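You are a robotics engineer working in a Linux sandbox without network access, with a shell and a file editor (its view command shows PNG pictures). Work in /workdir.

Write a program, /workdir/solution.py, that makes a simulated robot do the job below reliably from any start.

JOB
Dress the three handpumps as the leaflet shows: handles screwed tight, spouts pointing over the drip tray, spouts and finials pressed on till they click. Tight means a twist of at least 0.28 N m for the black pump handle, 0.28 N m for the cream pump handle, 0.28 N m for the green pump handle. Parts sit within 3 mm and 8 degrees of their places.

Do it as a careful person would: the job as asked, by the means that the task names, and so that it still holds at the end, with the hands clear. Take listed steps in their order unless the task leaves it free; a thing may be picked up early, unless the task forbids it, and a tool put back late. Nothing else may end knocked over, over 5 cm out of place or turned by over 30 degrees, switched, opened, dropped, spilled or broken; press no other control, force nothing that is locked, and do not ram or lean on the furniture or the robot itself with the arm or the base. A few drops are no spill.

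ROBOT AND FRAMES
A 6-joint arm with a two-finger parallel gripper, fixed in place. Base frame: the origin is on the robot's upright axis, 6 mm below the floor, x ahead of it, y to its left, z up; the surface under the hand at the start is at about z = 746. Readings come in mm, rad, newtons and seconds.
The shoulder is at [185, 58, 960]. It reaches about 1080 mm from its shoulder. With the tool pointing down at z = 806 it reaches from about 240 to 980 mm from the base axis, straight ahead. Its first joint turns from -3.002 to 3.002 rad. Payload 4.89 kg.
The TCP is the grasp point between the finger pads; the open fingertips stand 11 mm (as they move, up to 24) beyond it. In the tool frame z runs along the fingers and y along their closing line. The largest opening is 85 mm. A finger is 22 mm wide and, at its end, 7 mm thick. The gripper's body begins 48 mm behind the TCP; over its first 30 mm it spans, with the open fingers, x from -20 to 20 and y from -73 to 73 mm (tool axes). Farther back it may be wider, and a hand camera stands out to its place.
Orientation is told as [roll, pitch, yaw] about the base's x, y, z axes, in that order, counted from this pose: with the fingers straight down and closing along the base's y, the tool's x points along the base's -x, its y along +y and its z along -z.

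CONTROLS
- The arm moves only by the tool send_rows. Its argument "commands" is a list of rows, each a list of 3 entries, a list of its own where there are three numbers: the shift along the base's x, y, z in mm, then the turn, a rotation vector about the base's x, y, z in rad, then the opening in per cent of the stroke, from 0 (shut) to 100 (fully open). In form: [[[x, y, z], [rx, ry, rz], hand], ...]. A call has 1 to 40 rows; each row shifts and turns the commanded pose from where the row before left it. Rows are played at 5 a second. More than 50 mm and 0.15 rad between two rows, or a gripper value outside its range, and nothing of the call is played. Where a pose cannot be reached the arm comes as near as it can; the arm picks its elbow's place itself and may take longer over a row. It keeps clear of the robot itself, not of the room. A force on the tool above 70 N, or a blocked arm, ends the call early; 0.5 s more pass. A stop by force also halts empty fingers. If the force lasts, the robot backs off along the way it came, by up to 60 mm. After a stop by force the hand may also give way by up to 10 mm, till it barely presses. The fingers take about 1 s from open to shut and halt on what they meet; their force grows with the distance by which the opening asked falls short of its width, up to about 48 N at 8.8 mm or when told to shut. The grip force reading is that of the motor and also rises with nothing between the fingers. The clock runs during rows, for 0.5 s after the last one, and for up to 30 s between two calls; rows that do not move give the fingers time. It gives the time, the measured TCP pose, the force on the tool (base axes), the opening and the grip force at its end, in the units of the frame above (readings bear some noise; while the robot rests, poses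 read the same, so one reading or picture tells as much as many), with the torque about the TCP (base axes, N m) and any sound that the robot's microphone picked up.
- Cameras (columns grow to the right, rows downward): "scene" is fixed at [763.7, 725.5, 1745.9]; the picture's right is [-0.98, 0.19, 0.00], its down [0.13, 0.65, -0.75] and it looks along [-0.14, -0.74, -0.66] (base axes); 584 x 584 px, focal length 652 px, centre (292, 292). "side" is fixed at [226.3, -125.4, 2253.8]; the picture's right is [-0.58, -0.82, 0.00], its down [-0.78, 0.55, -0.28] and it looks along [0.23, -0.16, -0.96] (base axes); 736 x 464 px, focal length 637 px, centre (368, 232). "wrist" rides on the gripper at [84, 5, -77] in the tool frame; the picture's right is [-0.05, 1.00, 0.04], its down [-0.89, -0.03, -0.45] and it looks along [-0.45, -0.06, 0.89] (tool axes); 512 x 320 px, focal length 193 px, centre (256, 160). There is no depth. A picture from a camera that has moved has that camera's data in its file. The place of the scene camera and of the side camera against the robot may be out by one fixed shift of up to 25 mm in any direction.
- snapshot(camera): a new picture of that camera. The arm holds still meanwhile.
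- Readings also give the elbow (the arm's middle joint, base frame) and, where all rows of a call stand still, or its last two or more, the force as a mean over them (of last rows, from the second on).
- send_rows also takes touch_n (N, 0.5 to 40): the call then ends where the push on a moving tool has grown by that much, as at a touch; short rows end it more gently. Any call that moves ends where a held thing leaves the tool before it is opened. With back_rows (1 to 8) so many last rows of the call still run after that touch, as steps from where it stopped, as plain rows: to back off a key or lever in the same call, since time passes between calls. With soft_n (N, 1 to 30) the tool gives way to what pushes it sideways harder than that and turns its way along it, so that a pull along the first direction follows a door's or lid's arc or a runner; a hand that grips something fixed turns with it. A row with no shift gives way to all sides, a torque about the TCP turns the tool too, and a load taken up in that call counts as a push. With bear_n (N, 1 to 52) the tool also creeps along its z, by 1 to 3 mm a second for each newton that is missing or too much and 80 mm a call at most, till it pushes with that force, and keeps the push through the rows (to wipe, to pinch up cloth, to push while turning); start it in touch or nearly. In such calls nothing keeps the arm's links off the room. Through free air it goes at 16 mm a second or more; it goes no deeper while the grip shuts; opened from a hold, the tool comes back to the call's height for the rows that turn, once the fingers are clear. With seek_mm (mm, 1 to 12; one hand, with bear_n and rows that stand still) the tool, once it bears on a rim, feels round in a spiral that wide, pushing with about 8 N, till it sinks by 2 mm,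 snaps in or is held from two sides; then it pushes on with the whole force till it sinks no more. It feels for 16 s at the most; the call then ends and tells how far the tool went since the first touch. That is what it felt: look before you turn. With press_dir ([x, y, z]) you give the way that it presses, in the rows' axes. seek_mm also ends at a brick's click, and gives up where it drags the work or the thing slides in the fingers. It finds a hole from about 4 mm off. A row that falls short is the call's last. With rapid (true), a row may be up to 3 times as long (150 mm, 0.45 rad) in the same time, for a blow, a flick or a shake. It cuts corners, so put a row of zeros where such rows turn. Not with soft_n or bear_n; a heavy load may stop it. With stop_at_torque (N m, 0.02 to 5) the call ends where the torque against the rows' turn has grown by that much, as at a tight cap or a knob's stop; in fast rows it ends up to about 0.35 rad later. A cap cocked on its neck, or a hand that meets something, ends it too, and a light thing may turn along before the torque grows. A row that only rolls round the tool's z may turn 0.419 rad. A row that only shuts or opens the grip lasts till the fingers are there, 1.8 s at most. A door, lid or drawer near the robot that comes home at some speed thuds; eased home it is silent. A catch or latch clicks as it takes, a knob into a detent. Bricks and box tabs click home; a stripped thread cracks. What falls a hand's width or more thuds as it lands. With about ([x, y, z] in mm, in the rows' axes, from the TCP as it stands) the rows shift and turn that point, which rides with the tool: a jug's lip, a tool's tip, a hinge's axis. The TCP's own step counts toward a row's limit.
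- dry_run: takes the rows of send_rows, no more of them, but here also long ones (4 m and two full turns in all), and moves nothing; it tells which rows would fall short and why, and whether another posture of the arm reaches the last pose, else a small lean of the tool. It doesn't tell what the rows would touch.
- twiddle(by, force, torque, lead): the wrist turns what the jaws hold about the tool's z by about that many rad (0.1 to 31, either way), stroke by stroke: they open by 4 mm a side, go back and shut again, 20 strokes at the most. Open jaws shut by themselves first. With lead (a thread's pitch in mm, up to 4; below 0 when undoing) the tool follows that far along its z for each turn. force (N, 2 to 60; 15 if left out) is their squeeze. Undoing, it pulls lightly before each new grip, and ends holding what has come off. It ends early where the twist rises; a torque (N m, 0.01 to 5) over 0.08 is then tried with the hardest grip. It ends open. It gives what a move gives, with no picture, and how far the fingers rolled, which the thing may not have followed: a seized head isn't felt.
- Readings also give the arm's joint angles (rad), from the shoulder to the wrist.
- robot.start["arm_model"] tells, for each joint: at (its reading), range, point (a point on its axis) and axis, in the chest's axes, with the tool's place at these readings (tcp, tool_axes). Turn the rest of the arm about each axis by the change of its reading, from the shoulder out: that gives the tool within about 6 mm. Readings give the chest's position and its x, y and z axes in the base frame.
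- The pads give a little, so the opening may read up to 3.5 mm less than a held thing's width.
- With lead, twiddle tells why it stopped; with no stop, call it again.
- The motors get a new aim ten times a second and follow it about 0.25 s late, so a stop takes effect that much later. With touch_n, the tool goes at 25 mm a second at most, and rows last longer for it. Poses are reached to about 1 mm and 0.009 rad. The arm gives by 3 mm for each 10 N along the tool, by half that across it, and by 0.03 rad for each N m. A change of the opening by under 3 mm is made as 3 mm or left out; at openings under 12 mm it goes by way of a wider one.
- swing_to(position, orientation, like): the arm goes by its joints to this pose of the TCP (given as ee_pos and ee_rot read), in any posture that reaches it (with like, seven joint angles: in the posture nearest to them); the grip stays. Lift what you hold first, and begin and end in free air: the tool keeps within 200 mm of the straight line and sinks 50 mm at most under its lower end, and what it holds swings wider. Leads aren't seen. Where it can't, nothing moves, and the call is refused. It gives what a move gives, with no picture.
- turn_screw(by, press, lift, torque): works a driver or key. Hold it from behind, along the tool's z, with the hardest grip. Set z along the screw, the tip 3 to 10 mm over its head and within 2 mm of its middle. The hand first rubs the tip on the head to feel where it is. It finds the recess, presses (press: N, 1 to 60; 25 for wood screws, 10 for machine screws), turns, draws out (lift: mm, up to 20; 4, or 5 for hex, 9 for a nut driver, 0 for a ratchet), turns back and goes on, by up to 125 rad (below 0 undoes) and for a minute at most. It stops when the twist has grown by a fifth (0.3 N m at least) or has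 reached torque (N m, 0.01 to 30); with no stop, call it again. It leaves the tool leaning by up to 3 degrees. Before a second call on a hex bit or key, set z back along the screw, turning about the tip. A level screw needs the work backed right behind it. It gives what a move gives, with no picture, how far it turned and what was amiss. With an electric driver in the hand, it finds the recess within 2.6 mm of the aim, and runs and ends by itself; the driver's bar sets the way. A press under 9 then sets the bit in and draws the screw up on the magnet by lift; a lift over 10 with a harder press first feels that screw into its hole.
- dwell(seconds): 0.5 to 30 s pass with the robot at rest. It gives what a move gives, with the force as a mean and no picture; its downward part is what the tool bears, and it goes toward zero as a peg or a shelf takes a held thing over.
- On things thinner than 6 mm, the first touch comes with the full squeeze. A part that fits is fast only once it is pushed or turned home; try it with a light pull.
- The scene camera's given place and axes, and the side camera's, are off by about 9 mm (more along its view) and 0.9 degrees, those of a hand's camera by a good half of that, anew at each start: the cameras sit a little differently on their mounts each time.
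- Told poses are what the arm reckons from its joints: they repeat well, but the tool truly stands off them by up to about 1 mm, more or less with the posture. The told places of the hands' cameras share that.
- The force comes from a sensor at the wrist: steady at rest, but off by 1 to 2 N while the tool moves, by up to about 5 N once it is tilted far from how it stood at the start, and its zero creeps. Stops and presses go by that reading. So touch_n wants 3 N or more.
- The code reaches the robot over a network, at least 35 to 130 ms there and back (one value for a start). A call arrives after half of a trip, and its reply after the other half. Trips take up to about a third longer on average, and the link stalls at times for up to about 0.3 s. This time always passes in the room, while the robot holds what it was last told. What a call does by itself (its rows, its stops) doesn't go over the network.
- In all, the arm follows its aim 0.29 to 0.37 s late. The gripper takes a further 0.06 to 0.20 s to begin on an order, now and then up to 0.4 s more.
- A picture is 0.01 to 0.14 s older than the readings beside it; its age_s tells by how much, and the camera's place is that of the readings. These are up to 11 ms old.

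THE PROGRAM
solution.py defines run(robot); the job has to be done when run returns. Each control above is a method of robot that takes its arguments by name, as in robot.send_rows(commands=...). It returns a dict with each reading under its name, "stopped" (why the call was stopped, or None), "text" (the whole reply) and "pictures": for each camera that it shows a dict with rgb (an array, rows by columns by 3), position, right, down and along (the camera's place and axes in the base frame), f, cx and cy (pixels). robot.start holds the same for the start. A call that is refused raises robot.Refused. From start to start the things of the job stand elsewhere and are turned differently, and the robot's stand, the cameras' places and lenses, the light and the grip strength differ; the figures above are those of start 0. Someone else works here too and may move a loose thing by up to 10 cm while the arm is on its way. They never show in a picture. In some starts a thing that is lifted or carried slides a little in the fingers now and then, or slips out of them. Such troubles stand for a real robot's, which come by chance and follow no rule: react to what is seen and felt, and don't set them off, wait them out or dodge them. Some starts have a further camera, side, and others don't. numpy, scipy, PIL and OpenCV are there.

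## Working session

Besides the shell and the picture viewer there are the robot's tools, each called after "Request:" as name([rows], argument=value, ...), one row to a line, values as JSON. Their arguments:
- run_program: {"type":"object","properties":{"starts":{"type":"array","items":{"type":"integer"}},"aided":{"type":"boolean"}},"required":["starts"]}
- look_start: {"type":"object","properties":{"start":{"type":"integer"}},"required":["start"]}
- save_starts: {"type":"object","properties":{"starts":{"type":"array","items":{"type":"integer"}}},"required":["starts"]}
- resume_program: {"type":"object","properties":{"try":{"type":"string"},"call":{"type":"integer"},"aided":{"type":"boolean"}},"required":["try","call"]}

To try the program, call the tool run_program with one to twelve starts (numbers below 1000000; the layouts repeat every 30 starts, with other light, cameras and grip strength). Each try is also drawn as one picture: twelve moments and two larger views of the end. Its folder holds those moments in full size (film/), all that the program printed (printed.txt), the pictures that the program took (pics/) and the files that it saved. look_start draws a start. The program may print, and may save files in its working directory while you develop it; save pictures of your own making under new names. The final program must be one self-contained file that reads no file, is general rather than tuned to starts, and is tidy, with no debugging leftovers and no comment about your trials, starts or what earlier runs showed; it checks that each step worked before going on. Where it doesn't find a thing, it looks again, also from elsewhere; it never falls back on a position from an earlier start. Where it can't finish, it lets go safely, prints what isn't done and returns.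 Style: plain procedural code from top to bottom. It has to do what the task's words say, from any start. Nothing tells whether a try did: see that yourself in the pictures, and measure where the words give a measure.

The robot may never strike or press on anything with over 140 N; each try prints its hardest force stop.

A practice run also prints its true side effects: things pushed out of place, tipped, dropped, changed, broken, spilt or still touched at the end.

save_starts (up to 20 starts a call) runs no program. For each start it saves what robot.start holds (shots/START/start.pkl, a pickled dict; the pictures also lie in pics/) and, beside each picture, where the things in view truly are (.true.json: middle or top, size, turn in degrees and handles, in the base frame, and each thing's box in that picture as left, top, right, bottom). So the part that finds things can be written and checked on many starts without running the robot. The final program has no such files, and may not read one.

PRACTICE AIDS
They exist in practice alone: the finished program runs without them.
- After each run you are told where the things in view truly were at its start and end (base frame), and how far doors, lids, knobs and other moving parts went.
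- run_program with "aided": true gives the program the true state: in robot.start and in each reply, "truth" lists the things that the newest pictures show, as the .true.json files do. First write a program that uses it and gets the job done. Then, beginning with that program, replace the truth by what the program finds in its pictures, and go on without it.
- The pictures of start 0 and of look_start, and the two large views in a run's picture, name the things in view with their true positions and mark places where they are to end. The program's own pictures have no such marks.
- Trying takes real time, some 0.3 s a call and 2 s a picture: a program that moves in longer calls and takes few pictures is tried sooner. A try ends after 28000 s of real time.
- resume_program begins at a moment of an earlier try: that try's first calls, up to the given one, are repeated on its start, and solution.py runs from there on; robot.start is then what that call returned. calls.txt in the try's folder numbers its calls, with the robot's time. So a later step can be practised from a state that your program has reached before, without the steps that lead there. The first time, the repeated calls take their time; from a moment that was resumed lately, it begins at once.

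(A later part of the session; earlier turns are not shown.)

```bash
cd /workdir && ls && ls -d tries/046* 2>/dev/null || ls -d */046*
```

```text
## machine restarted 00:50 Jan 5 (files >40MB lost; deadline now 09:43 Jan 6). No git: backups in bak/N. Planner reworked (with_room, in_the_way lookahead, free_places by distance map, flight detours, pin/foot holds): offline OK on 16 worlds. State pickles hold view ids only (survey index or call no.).
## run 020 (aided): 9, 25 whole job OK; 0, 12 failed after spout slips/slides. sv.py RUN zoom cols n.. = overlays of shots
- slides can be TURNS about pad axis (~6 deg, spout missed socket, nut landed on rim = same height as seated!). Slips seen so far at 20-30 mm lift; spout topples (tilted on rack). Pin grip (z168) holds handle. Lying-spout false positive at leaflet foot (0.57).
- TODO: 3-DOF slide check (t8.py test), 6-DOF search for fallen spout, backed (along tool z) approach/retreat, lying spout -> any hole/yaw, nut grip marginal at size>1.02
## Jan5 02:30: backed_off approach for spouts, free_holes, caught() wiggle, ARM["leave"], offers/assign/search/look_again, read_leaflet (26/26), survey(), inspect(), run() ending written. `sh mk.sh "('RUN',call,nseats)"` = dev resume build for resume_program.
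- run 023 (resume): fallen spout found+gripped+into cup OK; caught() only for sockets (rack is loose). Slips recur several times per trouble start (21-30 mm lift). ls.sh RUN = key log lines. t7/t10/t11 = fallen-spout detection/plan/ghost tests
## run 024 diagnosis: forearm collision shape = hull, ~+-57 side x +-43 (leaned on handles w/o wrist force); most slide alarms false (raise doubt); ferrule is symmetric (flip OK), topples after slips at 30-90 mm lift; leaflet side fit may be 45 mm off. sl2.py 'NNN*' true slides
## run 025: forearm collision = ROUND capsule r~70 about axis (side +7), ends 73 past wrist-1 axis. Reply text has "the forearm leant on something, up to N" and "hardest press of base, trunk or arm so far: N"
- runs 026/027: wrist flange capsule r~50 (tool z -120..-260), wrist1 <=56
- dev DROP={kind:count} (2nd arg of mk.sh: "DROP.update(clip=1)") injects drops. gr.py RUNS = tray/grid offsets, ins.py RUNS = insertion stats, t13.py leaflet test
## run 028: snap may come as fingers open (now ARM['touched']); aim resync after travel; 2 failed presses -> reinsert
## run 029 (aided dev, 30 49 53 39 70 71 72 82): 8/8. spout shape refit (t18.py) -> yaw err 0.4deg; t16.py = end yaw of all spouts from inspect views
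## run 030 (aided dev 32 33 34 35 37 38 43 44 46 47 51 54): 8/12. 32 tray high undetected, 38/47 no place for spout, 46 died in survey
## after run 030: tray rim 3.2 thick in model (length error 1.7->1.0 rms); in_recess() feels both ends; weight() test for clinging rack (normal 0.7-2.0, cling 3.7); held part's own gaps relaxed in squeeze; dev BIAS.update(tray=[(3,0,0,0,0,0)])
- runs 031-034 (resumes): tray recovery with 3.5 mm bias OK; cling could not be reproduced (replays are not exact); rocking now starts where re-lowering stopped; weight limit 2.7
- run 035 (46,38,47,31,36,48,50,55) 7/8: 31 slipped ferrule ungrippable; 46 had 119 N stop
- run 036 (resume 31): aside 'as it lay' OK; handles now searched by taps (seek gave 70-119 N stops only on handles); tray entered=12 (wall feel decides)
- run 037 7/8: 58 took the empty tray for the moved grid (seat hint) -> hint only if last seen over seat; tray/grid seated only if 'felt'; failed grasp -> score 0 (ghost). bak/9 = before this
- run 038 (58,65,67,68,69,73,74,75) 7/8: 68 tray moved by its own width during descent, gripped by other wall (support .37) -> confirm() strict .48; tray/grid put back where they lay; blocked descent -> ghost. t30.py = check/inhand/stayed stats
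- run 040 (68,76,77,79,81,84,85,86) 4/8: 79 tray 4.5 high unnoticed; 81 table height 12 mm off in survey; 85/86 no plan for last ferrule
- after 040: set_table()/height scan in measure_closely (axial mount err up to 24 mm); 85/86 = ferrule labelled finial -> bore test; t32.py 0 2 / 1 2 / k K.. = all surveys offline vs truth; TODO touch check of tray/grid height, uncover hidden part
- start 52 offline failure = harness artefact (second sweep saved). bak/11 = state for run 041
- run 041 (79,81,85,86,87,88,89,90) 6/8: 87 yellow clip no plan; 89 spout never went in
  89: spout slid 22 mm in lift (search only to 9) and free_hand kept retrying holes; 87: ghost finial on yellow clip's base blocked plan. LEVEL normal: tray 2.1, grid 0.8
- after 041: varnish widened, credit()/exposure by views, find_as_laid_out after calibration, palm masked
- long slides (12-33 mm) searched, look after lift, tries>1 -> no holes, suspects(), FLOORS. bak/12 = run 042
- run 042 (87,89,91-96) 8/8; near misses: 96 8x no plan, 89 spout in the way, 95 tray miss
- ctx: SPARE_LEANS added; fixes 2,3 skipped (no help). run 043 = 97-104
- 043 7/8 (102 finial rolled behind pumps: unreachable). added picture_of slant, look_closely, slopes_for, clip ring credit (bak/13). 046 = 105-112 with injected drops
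ba.py
bak
dev.py
e1.py
e2.py
e3.py
e4.py
e5.py
e6.py
e7.py
e8.py
e9.py
ed.py
gr.py
ins.py
ins2.py
lg.py
lib.py
ls.sh
m0.py
meas.pkl
meas.py
mk.sh
off.py
ortho0.py
pics
runs
sheet.py
shots
sl.py
sl2.py
solution.py
src
start0
sv.py
t.py
t1.py
t10.py
t11.py
t12.py
t13.py
t14.py
t15.py
t16.py
t17.py
t18.py
t19.py
t2.py
t20.py
t21.py
t22.py
t23.py
t24.py
t25.py
t26.py
t27.py
t28.py
t29.py
t3.py
t30.py
t31.py
t32.py
t33.py
t34.py
t35.py
t36.py
t37.py
t38.py
t39.py
t4.py
t40.py
t41.py
t42.py
t43.py
t44.py
t45.py
t46.py
t47.py
t48.py
t49.py
t5.py
t50.py
t6.py
t7.py
t8.py
t9.py
tile.py
v
x_exp_old.py
xlib.py
runs/046_start105
runs/046_start106
runs/046_start107
runs/046_start108
runs/046_start109
runs/046_start110
runs/046_start111
runs/046_start112
```

```bash
cd /workdir && for k in 109 112; do echo == $k; ls runs/046_start$k | grep -v '^[ds][0-9]' | head -30; tail -15 runs/046_start$k/printed.txt | cut -c1-300; tail -8 runs/046_start$k/log.txt | cut -c1-300; tail -4 runs/046_start$k/calls.txt | cut -c1-200; done; wc src/*.py; free -m
```

```text
== 109
calls.txt
fills.pkl
film
film.png
log.txt
pics
printed.txt
shots.pkl
solution.py
start.pkl
survey.pkl
Trouble: INJECTED drop of ferrule 61 mm 13 deg.
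  70  212.8     . (14, array([-147.5, -148.4,   -0.3]))  p [493.5, -574.7, 1111.0] F [0.4, 0.8, 0.4] T [-0.14, 0.05, -0.03] w 85.2    
  72  216.4     . (14, array([-182.3, -100. ,   -0.4]))  p [311.4, -674.4, 1110.0] F [0.4, 0.3, 0.5] T [-0.07, 0.07, -0.01] w 85.2    
  74  220.0     . (14, array([-204.3,  -44.1,    0.6]))  p [106.9, -717.9, 1111.1] F [0.6, 0.7, 0.2] T [-0.12, 0.08, -0.03] w 85.2    
  76  226.8     . (30, array([-14.2, 219. ,  -0.5]))  p [92.5, -499.8, 1110.1] F [-0.2, -0.4, -0.3] T [0.08, -0.06, -0.01] w 85.2    
  78  230.4     . (14, array([208. ,  61.5,   0.5]))  p [301.0, -438.7, 1110.8] F [-0.8, -0.4, -0.4] T [0.06, -0.11, 0.0] w 85.2    
  80  234.0     . (14, array([162.2, 143.1,  -0.2]))  p [463.1, -295.5, 1110.7] F [-0.3, -0.7, -0.5] T [0.09, -0.05, -0.01] w 85.2    
  82  237.6     . (14, array([ 87.2, 198. ,  -0.1]))  p [550.0, -97.1, 1110.4] F [-0.4, -0.5, -0.2] T [0.07, -0.08, 0.0] w 85.2    
  84  241.2     . (14, array([ -4.4, 216. ,   0.2]))  p [545.5, 118.4, 1110.6] F [0.1, -0.5, -0.7] T [0.04, 0.01, -0.03] w 85.2    
82 237.6 s send_rows
83 237.7 s snapshot
84 241.2 s send_rows
85 241.3 s snapshot
== 112
calls.txt
fills.pkl
film
film.png
log.txt
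pics
printed.txt
shots.pkl
solution.py
start.pkl
survey.pkl
Trouble: INJECTED drop of ferrule 66 mm 2 deg.
Trouble: INJECTED drop of finial 45 mm 20 deg.
Trouble: the finial is not where it was.
Trouble: INJECTED drop of finial 65 mm 5 deg.
Trouble: the tray is not where it was.
Trouble: the grid is not where it was.
Trouble: the red clip is not where it was.
 494 1313.7     . (14, array([-135.2, -159.1,    0.4]))  p [536.7, -539.9, 1097.2] F [1.3, 1.3, -0.3] T [-0.23, 0.19, 0.02] w 85.1    
 496 1317.3     . (14, array([-175.3, -113.9,   -0.1]))  p [360.9, -653.6, 1096.9] F [0.7, 1.0, 0.2] T [-0.19, 0.12, 0.01] w 85.1    
 498 1321.0     . (14, array([-199.8,  -59.2,    0.2]))  p [161.4, -712.3, 1097.3] F [1.2, 0.7, 1.2] T [-0.15, 0.22, 0.01] w 85.1    
 500 1327.8     . (30, array([-31.1, 217.3,  -0.2]))  p [129.2, -496.7, 1097.1] F [-0.2, -0.6, -0.7] T [0.04, -0.01, 0.03] w 85.1    
 502 1331.5     . (14, array([203.7,  77.8,   0. ]))  p [333.0, -418.5, 1097.4] F [-1.2, 0.2, 0.4] T [-0.08, -0.17, 0.1] w 85.1    
 504 1335.1     . (14, array([151.4, 154.1,  -0.3]))  p [484.0, -264.8, 1096.9] F [-0.6, 0.3, -0.2] T [-0.1, -0.06, 0.08] w 85.1    
 506 1338.8     . (14, array([ 72.4, 204.6,   0.2]))  p [556.5, -60.4, 1097.2] F [-0.7, -0.8, -0.2] T [0.04, -0.09, 0.08] w 85.1    
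 508 1342.4     . (14, array([-21.1, 215.6,  -0.1]))  p [535.7, 155.3, 1096.9] F [0.0, -0.1, 0.3] T [-0.02, 0.01, 0.05] w 85.1    
506 1338.8 s send_rows
507 1338.9 s snapshot
508 1342.4 s send_rows
509 1342.5 s snapshot
  183  1226  8644 src/a_shapes.py
  267  1751 13679 src/b_fit.py
  255  1837 14150 src/c_find.py
  194  1274  9412 src/d_arm.py
   84   568  4333 src/e_travel.py
  208  1309 10715 src/f_survey.py
  279  2156 15386 src/g_plan.py
  434  2519 20013 src/h_work.py
 1904 12640 96332 total
               total        used        free      shared  buff/cache   available
Mem:            3983         365        3539          13         324        3618
Swap:              0           0           0
```

```bash
cd /workdir && cat src/f_survey.py; cat dev.py; cat mk.sh
```

```text
# ---------------------------------------------------------------- surveying the table

CLIPS = ("red", "blue", "yellow")
HANDLES = ("black", "cream", "green")
SEARCH_ORDER = (["spout rack"], ["spout"], ["grid"], ["tray"], ["handle"], ["peg board"], ["clip"], ["collar"], ["ferrule", "finial"])
LOOKS = (((-90, -10), (0, 0), (90, -10)), ((135, 10), (45, 20), (-45, 20), (-135, 10)))
SURE = 0.45
TABLE = 744.0


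def sweep():
    """Two rows of pictures from high above the table, taken with the hand facing opposite ways, which change each time."""
    scene = ARM["robot"].start["pictures"]["scene"]
    eye, along = np.array(scene["position"]), np.array(scene["along"])
    bearing, height = heading(eye + along * (WORLD["table"] - eye[2]) / along[2] - ARM["base"]), WORLD["table"] + 365
    rows, ways = ([], []), (-1) ** WORLD["sweeps"] * np.array([1, -1])
    WORLD["sweeps"] += 1
    for views, radius, way, count in zip(rows, (720, 500), ways, (7, 5)):
        limits = np.arcsin(ARM["side"] / radius) + [-1.78, 1.78]
        for b in np.linspace(*np.clip(bearing + way * np.array([-50, 50]) * DEG, *limits), count):
            at = [*(ARM["base"][:2] + radius * np.array([np.cos(b), np.sin(b)])), height]
            if travel(hand_pose(at, b + way * 90 * DEG, -15 * DEG), 85):
                views.append(snap())
    return rows


def balance_white(views):
    """The fingers are a neutral grey, so they give the camera's colour cast."""
    masked = np.array([view["rgb"][views[0]["free"] == 0] for view in views])
    brightest = masked.sum(2).max(0)
    grey = masked[:, brightest < np.median(brightest)].mean((0, 1))
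    WORLD["grey"] = grey / grey.mean()


def things_of(*kinds):
    return [thing for thing in WORLD["things"] if thing["kind"] in kinds]


def find_as_laid_out(chart, views):
    """Find the things that lie on the table, all afresh."""
    for thing in things_of(*sum(SEARCH_ORDER[2:], [])):
        thing["pose"] = None
    for group in SEARCH_ORDER[2:]:
        assign(things_of(*group), offers(things_of(*group), chart, 0), views, 0.3)


def find_everything(out, back):
    kinds = ["plinth", "leaflet", "spout rack", "peg board", "tray", "grid"] + ["spout", "collar", "ferrule", "finial"] * 3
    WORLD["things"] = ([make_thing(kind) for kind in kinds] + [make_thing("clip", colour) for colour in CLIPS]
                       + [make_thing("handle", colour) for colour in HANDLES])
    plinth, leaflet, rack = WORLD["things"][:3]
    balance_white(out + back)
    find_plinth(plinth, out, back)
    find_leaflet(leaflet, plinth, out + back)
    chart = whole_chart(out + back)
    assign([rack], offers([rack], chart, 0), out + back, 0.25)
    if rack["pose"] is not None:
        find_spouts(things_of("spout"), rack, out + back)
    find_as_laid_out(chart, out + back)
    return WORLD["things"]


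def set_table(height, view):
    """Take the table to be at this height, and the camera to sit so much higher on the hand that this view stays the same."""
    rise = height - WORLD["table"]
    WORLD.update(table=height, mount=WORLD["mount"] @ pose(rise * camera(view)[2, :3]))
    for thing in neighbours(None):
        thing["pose"] = shifted(thing["pose"], rise * Z)


def measure_closely(plinth, views):
    """Close, slanted pictures of the plinth tell exactly how the camera sits and how high the table is."""
    set_table(TABLE, views[0])
    at, back, close, tried = spot(plinth, (0, 50, 50)), heading(plinth["pose"][:3, 1]), [], []
    for side, lean, span in ((-90, -25, 260), (-70, 30, 300), (0, 35, 270), (70, 30, 300), (90, -25, 260)):
        close += picture_of(at, back + side * DEG, lean, span)
    for table in TABLE + np.arange(-30, 31, 2):
        set_table(table, views[0])
        tried.append((edge_match(plinth, close, 4), table))
    table = max(tried)[1]
    set_table(table, views[0])
    calibrate([plinth], views + close, (6, 5, 4, 4, 3, 3, 2, 2, 1.5, 1.5))
    require(edge_match(plinth, close) > 0.5, "the plinth could not be measured")
    for view in views + close:
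        mask_hand(view)
    for thing in neighbours(plinth):
        thing["pose"] = shifted(thing["pose"], Z * (WORLD["table"] - table))
        settle(thing, best_views(views + close, middle(thing), 6))
    find_as_laid_out(whole_chart(views), views + close)
    feet = np.vstack([skin(thing)[:, :2] for thing in neighbours(None) if thing["kind"] != "handle"])
    WORLD["border"] = feet[ConvexHull(feet).vertices]


def missing():
    return [thing for thing in WORLD["things"] if thing["pose"] is None]


def forget_unseen(chart):
    """Check the loose things on a chart against its pictures. Those in doubt lose their places, which are given as hints."""
    hints = []
    for thing in neighbours(None):
        inside = np.abs((middle(thing)[:2] - chart["low"]) / CELL - np.array(chart["shape"]) / 2) < np.array(chart["shape"]) / 2 - 15
        if thing["kind"] in ("plinth", "leaflet") or thing.get("mounted") or not inside.all():
            continue
        if thing.get("doubted") or support(thing, best_views(chart["views"], middle(thing), 5)) < 0.4:
            hints.append(dict(thing, prior=1.25 if thing["score"] > SURE else 1.05))
            WORLD["ghosts"] += [middle(thing)] * int(thing["score"] <= SURE)
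            thing.update(pose=None, doubted=False)
    return hints


def search(charts, hints, least, lost):
    """Search for lost things at the hinted places, on a chart and, lying aslant, on a second chart if there is one."""
    views, (plinth, rack) = charts[0]["views"], things_of("plinth", "spout rack")
    for group in SEARCH_ORDER:
        things = [thing for thing in lost if thing["kind"] in group]
        guesses = hints + [guess for k, chart in enumerate(charts) for guess in offers(things, chart, k + 1)]
        for foot in spout_holes(plinth, rack) if things and "spout" in group else []:
            guesses.append(dict(things[0], pose=standing_spout(things[0], foot, views)[1], prior=1.1))
        assign(things, guesses, views, least)


def pictures_round(at, looks, span):
    return [view for side, lean in looks for view in picture_of(at, heading(at - ARM["base"]) + side * DEG, lean, span)]


def look_closely(thing):
    """Search for a faintly seen thing once more in close pictures. A very faint one that does not show there is given up."""
    faint, reach = dict(thing), thing["shape"]["radius"] + 50
    views = pictures_round(middle(faint), LOOKS[0], 130 + reach)
    thing["pose"] = None
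    if views:
        search([chart_round(views, middle(faint), reach)] * 2, [dict(faint, prior=1)], max(faint["score"], 0.3), [thing])
    if thing["pose"] is None and faint["score"] > 0.3:
        thing.update(faint)
    elif thing["pose"] is None:
        WORLD["ghosts"].append(middle(faint))


def look_again(thing, seats):
    """Look for a thing from several sides where it was last known, then from more sides, then all over the table."""
    hints, views, nearby = [], [], []
    if thing["pose"] is not None:
        thing["last"] = np.r_[middle(thing)[:2], (middle(thing)[2] + WORLD["table"]) / 2]
    for seat in [seat for seat in seats if "part" not in seat and "last" in thing][:1]:
        if np.hypot(*(middle(seat) - thing["last"])[:2]) < 50:
            hints.append(dict(seat, prior=1.25))
    for looks in LOOKS if "last" in thing else ():
        views += pictures_round(thing["last"], looks, 340)
        if views:
            nearby = [chart_round(views[:], thing["last"], 240)]
            hints += forget_unseen(nearby[0])
            search(nearby, hints, SURE, missing())
            if not missing():
                return
    chart = whole_chart(views + sum(sweep(), []))
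    hints += forget_unseen(chart)
    search([chart], hints, SURE, missing())
    thing["doubted"], unsure = False, missing()
    search([chart] + nearby, hints, 0.2, unsure)
    for other in unsure:
        if other["pose"] is not None and other["score"] <= SURE:
            look_closely(other)


def read_leaflet(leaflet, view):
    """The order of the clips and of the handles in the leaflet's drawing of the finished pumps, with how clearly it shows."""
    marks, readings = np.array([(-28, -13), (-1, -19), (25, -24), (-25, 19), (2, 15), (29, 10)]), []
    middles = np.mgrid[-75:12, 55:80].reshape(2, -1).T
    for scale in (0.92, 1, 1.08):
        across, up = (scale * marks[:, None] + middles).transpose(2, 0, 1)
        pixels = project(view, spot(leaflet, np.dstack([across, 0.498 * up, 0.867 * up])))[0]
        rgb, seen = sample(view["rgb"], pixels), sample(view["free"], pixels)
        alike = {colour: [cv2.blur(row.reshape(-1, 25), (5, 3)) for row in seen * likeness(rgb, colour)] for colour in CLIPS + HANDLES}
        readings += [(np.mean([alike[colour][k] for k, colour in enumerate(clips + handles)], axis=0).max(), clips, handles)
                     for clips in itertools.permutations(CLIPS) for handles in itertools.permutations(HANDLES)]
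    return max(readings)


def list_seats(plinth, clips, handles):
    """The parts as they are to sit on the plinth, in the leaflet's order."""
    places = [("tray", None, (0, 121.1, 6)), ("grid", None, (0, 121.1, 10.3))]
    plain = (None,) * 3
    for kind, colours, y, z in (("spout", plain, 55, 31.3), ("collar", plain, 0, 29.8), ("clip", clips, 0, 74.7),
                                ("ferrule", plain, 0, 90.8), ("handle", handles, 0, 119), ("finial", plain, 0, 273.6)):
        places += [(kind, colour, (x, y, z)) for colour, x in zip(colours, PUMPS)]
    return [dict(make_thing(kind, colour, pose(spot(plinth, at), plinth["pose"][:3, :3])), place=at) for kind, colour, at in places]


def survey(seats):
    """Find all things, read the leaflet and list the seats that are to be filled."""
    WORLD.update({"first finds": []}, table=TABLE, size=1.0, things=[], mount=np.eye(4))
    out, back = sweep()
    plinth, leaflet = find_everything(out, back)[:2]
    require(match(plinth, out + back) > 0.25, "the plinth was not found")
    measure_closely(plinth, out + back)
    WORLD["first views"], WORLD["first finds"] = out + back, [dict(thing) for thing in neighbours(None) if thing["score"] > 0.36]
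    drawing = spot(leaflet, (-45, 50, 87))
    readings = [read_leaflet(leaflet, view) for view in out + back]
    for side, lean, span in ((0, 30, 220), (30, 20, 280), (-30, 20, 280)):
        if max(readings)[0] < 0.9:
            readings += [read_leaflet(leaflet, view) for view in picture_of(drawing, heading(leaflet["pose"][:3, 1]) + side * DEG, lean, span)]
    require(max(readings)[0] > 0.7, "the leaflet could not be read")
    if missing():
        look_again(missing()[0], [])
    seats += list_seats(plinth, *max(readings)[1:])


# ======== development logging (not part of the final program)
import pickle,time,sys,os,types
np.set_printoptions(suppress=True,linewidth=200,precision=1)
DEV=dict(n=0,calls=0,truth=None,clock=0,shots=[],view=None,log=open('log.txt','w'),pic=0)
def log(*a): print('%4d %6.1f'%(DEV['calls'],DEV['clock']),*a,file=DEV['log'],flush=True)
_print=print
def print(*a,**k):
    _print(*a,**k)
    if 'file' not in k: log('PRINT',*a)
class Proxy:
    def __init__(s,r): s.r=r
    def __getattr__(s,k): return getattr(s.r,k)
    def snapshot(s,camera):
        q=s.r.snapshot(camera=camera);DEV['calls']+=1;DEV['truth']=q.get('truth')
        sh=dict(pic=q['pictures']['wrist'],tool=ARM['tool'],width=ARM['width'],truth=q.get('truth'))
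        if 'filling' not in DEV:
            DEV['id']=len(DEV['shots']);DEV['shots'].append(sh);pickle.dump(DEV['shots'],open('survey.pkl','wb'))
        else:
            DEV['id']=DEV['calls']+1000;pic=dict(sh['pic'],rgb=cv2.imencode('.jpg',np.asarray(sh['pic']['rgb'],np.uint8),[cv2.IMWRITE_JPEG_QUALITY,97,cv2.IMWRITE_JPEG_SAMPLING_FACTOR,cv2.IMWRITE_JPEG_SAMPLING_FACTOR_444])[1])
            pickle.dump(dict(sh,pic=pic,state=state()),open('shots.pkl','ab'))
        return q
    def call(s,f,k):
        r=f(**k);DEV['calls']+=1;DEV['clock']=r['clock'];c=k.pop('commands',None)
        log('    .',(len(c),np.sum([a[0] for a in c],0)) if c else 'twiddle',k or '','p',r['ee_pos'],'F',r['ft_force'],'T',r['wrist_torque'],'w',r['grip_width'],(r['stopped'] or '')[:75],r.get('heard') or '',r.get('fingers rolled',''),'SHORT' if 'short' in r['text'] else '')
        for l in r['text'].splitlines():
            if 'leant' in l: log('PRINT LEANT',l)
            if 'hardest press' in l: DEV['press']=l[-6:]
        return r
    def send_rows(s,**k): return s.call(s.r.send_rows,k)
    def dwell(s,**k): return s.call(s.r.dwell,k)
    def twiddle(s,**k): return s.call(s.r.twiddle,k)
def state():
    ix=lambda x:next((i for i,t in enumerate(WORLD['things']) if t is x),None)
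    return dict(n=DEV['calls'],world={a:b for a,b in WORLD.items() if a not in('things','shapes','seats','first views','first finds')},firsts=[(t['kind'],t['colour'],t['pose']) for t in WORLD.get('first finds',[])],things=[dict({a:b for a,b in t.items() if a!='shape'},views=[v['id'] for v in t['views']]) for t in WORLD['things']],
                thing=ix(DEV.get('thing')),held=ix(ARM['held']),arm={a:ARM[a] for a in('grip','opening','aim')},seats=[ix(q.get('part')) for q in DEV.get('seats',[])],tag=DEV.get('tag'))
def terr(t):
    c=[q for q in DEV['truth'] or [] if q['name'].split()[-1]==t['kind'] and (t['colour'] or '') in q['name']]
    if not c or t['pose'] is None: return ''
    q=min(c,key=lambda q:np.linalg.norm(middle(t)-q['centre']));e=q['centre']-middle(t)
    return 'TRUE-est(tool) %s tilt %s/%.0f yaw %.0f'%(e@ARM['tool'][:3,:3],q.get('tilt'),np.arccos(min(1,t['pose'][2,2]))/DEG,wrap(q['yaw']*DEG-heading(t['pose'][:3,0]))/DEG) if np.linalg.norm(e)<40 else ''
def wrapf(n,after=None,before=None):
    f=globals()[n]
    def g(*a,**k):
        b=before(*a,**k) if before else None;r=None
        try:
            r=f(*a,**k);return r
        finally:
            if after: after(r,b,*a,**k)
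    globals()[n]=g
def keep(r,b): DEV['view']=r;DEV['recent']=DEV.get('recent',[])[-3:]+[r];r['id']=DEV['id']
wrapf('snap',keep)
def pre(tag):
    def f(t,*a,**k): DEV['thing']=t;DEV['tag']=tag;return t['pose']
    return f
def fitted(tag):
    def f(r,b,t,*a,**k):
        DEV['tag']=None
        if t['pose'] is None or b is None: return
        if tag=='inhand' and distance(b,t['pose'])>.01: log('SLID',name(t),(middle(t)-middle(dict(t,pose=b)))@ARM['tool'][:3,:3],terr(t))
        R=ARM['tool'][:3,:3];v=DEV['view']
        log(tag,name(t),'moved(tool)',(middle(t)-middle(dict(t,pose=b)))@R,turn_between(b,t['pose'])@R/DEG,'edge %.2f paint %.2f'%(edge_match(t,[v],3,.6),paint_match(t,[v],.6)),terr(t))
    return f
for n,g in (('check_on','check'),('look_in_hand','inhand'),('stayed','stayed')): wrapf(n,fitted(g),pre(g))
def leanof(t): return '%d%s'%(round(np.arccos(min(1,-t[2,2]))/DEG),'-' if t[2,0]>.05 else '')
wrapf('next_move',lambda p,b,*a:log('PLAN',p and p['cost']<np.inf and '%s %s c%.0f %s/%s hold %s open %.0f/%.0f r %.0f cpu %.0f'%(name(p['thing']),'seat' if 'seat' in p else 'ASIDE',p['cost'],leanof(p['tool']),leanof(p['goal']@inverse(p['grip'])),p['hold'][0],p['opening'],p['release'],radius_of(p['tool'][:3,3]),time.process_time()-b)),lambda *a:time.process_time())
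def relto(r,b,t,goal,*a): log('INSERTED',name(t),(t['pose']-goal)[:3,3]@ARM['tool'][:3,:3]*0+(t['pose']-goal)[:3,3],turn_between(goal,t['pose'])/DEG)
wrapf('insert',relto)
wrapf('weight',lambda r,b:ARM['held'] and log('WEIGHT %.2f'%(r-ARM['held']['tare'])))
wrapf('walls_felt',lambda r,b,w,f:log('WALLS',name(ARM['held'] or dict(kind='?',colour='')),np.array([(q-b)[:3,3]@w for q in r or []])),lambda w,f:ARM['tool'])
def prelevel(t): DEV['level']=t
wrapf('feel_level',lambda r,b,t:DEV.pop('level'),prelevel)
wrapf('let_go',None,lambda:'level' in DEV and log('LEVEL',DEV['level']['kind'],'%.1f'%(lowest(ARM['tool'],ARM['width'])-spot(DEV['level'],FLOORS[DEV['level']['kind']]*Z)[2]),leanof(ARM['tool'])))
def reviewed(r,b,*a):
    log('REVIEW',[(name(t),None if t['pose'] is None else middle(t).round().tolist(),round(float(t.get('score',0)),2)) for t,p in zip(WORLD['things'],b) if p is None or t['pose'] is None or distance(p,t['pose'])>4])
wrapf('look_again',reviewed,lambda *a:[t['pose'] for t in WORLD['things']])
def prefill(seat,seats):
    log('FILL',name(seat),seat['place']);DEV.update(filling=1,seats=seats);pickle.dump(state(),open('fills.pkl','ab'))
wrapf('fill',None,prefill)
def inspected(r,b,seats):
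    V=DEV['recent'][-3:];log('INSPECT',[(name(q)[:9],round(float(support(q['part'],V)),2)) for q in seats if 'part' in q])
wrapf('inspect',inspected)
def many(f):
    f=open(f,'rb');out=[]
    try:
        while 1: out.append(pickle.load(f))
    except Exception: return out
def resumed(seats):
    note(DEV['now'])
    d='/workdir/runs/'+RESUME[0];shots={s['state']['n']:s for s in many(d+'/shots.pkl')};sv=pickle.load(open(d+'/survey.pkl','rb'));cache={}
    st=max([s['state'] for s in shots.values()]+many(d+'/fills.pkl')[::-1],key=lambda s:(s['n']<=RESUME[1],s['n'],sum(q is not None for q in s['seats'])))
    DEV['shots']=sv;pickle.dump(sv,open('survey.pkl','wb'));DEV['calls']=RESUME[1]
    def view(i):
        if i not in cache:
            s=sv[i] if i<1000 else shots[i-1000];pic=s['pic'] if i<1000 else dict(s['pic'],rgb=cv2.imdecode(s['pic']['rgb'],1));keep=dict(ARM)
            if i>=1000: pickle.dump(s,open('shots.pkl','ab'))
            ARM.update(robot=types.SimpleNamespace(snapshot=lambda camera:dict(pictures=dict(wrist=pic))),tool=s['tool'],width=s['width']);DEV['id']=i;cache[i]=snap();ARM.update(keep)
        return cache[i]
    WORLD.update(st['world']);WORLD['things']=T=[{'score':.6,**make_thing(a['kind'],a['colour']),**a,'views':[view(i) for i in a['views']]} for a in st['things']]
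    seats+=list_seats(T[0],CLIPS,HANDLES);WORLD['first views']=[view(i) for i in range(12)];WORLD['first finds']=[make_thing(*a) for a in st.get('firsts',[])]
    for q,i in zip(seats,st['seats']):
        if i is not None: q['part']=T[i]
    for t in T:
        if t.get('doubted'): ARM['leave']=t,ARM['width']+28
    ARM['opening']=ARM['width'];del seats[RESUME[2]:]
def last_seat(thing,seats,f=last_seat): return f(thing,seats) if any(q['shape'] is thing['shape'] for q in seats) else 0
DROP={}
def dropper(r,b,t):
    if DROP.get(t['kind']) and ARM['held'] is t:
        DROP[t['kind']]-=1;rng=np.random.default_rng(DEV['calls']);h=rng.uniform(0,40);a=rng.uniform(0,30)*(.2 if t['kind'] in('tray','grid','handle') else 1)
        to=turned(shifted(ARM['aim'],h*Z),a*DEG*turn(Z*rng.uniform(0,7))@X,middle(t));cl=scenery(neighbours(t))['cloud']
        if not reachable(to) or hand_gaps(to,ARM['width']+8,cl).min()<5 or lowest(to,85)<WORLD['table']+5: to=shifted(ARM['aim'],h*Z);a=0
        move(to,10);ARM['held']=None;jaws(ARM['width']+8);raise RuntimeError('INJECTED drop of %s %.0f mm %.0f deg'%(name(t),h+30,a))
wrapf('lift',dropper)
BIAS={}
def biased(r,b,plan):
    t=plan['thing']
    if BIAS.get(t['kind']) and ARM['held'] is t:
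        v=np.array(BIAS[t['kind']].pop(0),float);t['pose']=t['pose']@pose(v[:3],turn(v[3:]*DEG));ARM['grip']=t['taken']=inverse(ARM['tool'])@t['pose'];log('PRINT BIASED',v)
wrapf('grasp',biased)
if RESUME: survey=resumed
_run=run
def run(robot):
    t0=time.time()
    robot=Proxy(robot)
    if RESUME:
        DEV['now']=robot.start;robot.start=pickle.load(open('/workdir/runs/'+RESUME[0]+'/start.pkl','rb'))
    pickle.dump(dict(robot.start),open('start.pkl','wb'))
    _run(robot)
    P=things_of('plinth')[0];pickle.dump(state(),open('end.pkl','wb'))
    _print('plinth',P['pose'][:3,3],'yaw %.1f'%(heading(P['pose'][:3,0])/DEG),'s %.3f'%WORLD['size'],'real %.0f'%(time.time()-t0),DEV.get('press',''))
cd /workdir; (cat src/[a-w]_*.py; echo; echo "RESUME=${1:-None}"; cat dev.py; echo "$2") > solution.py; python3 -c "import ast;ast.parse(open('solution.py').read())"
```

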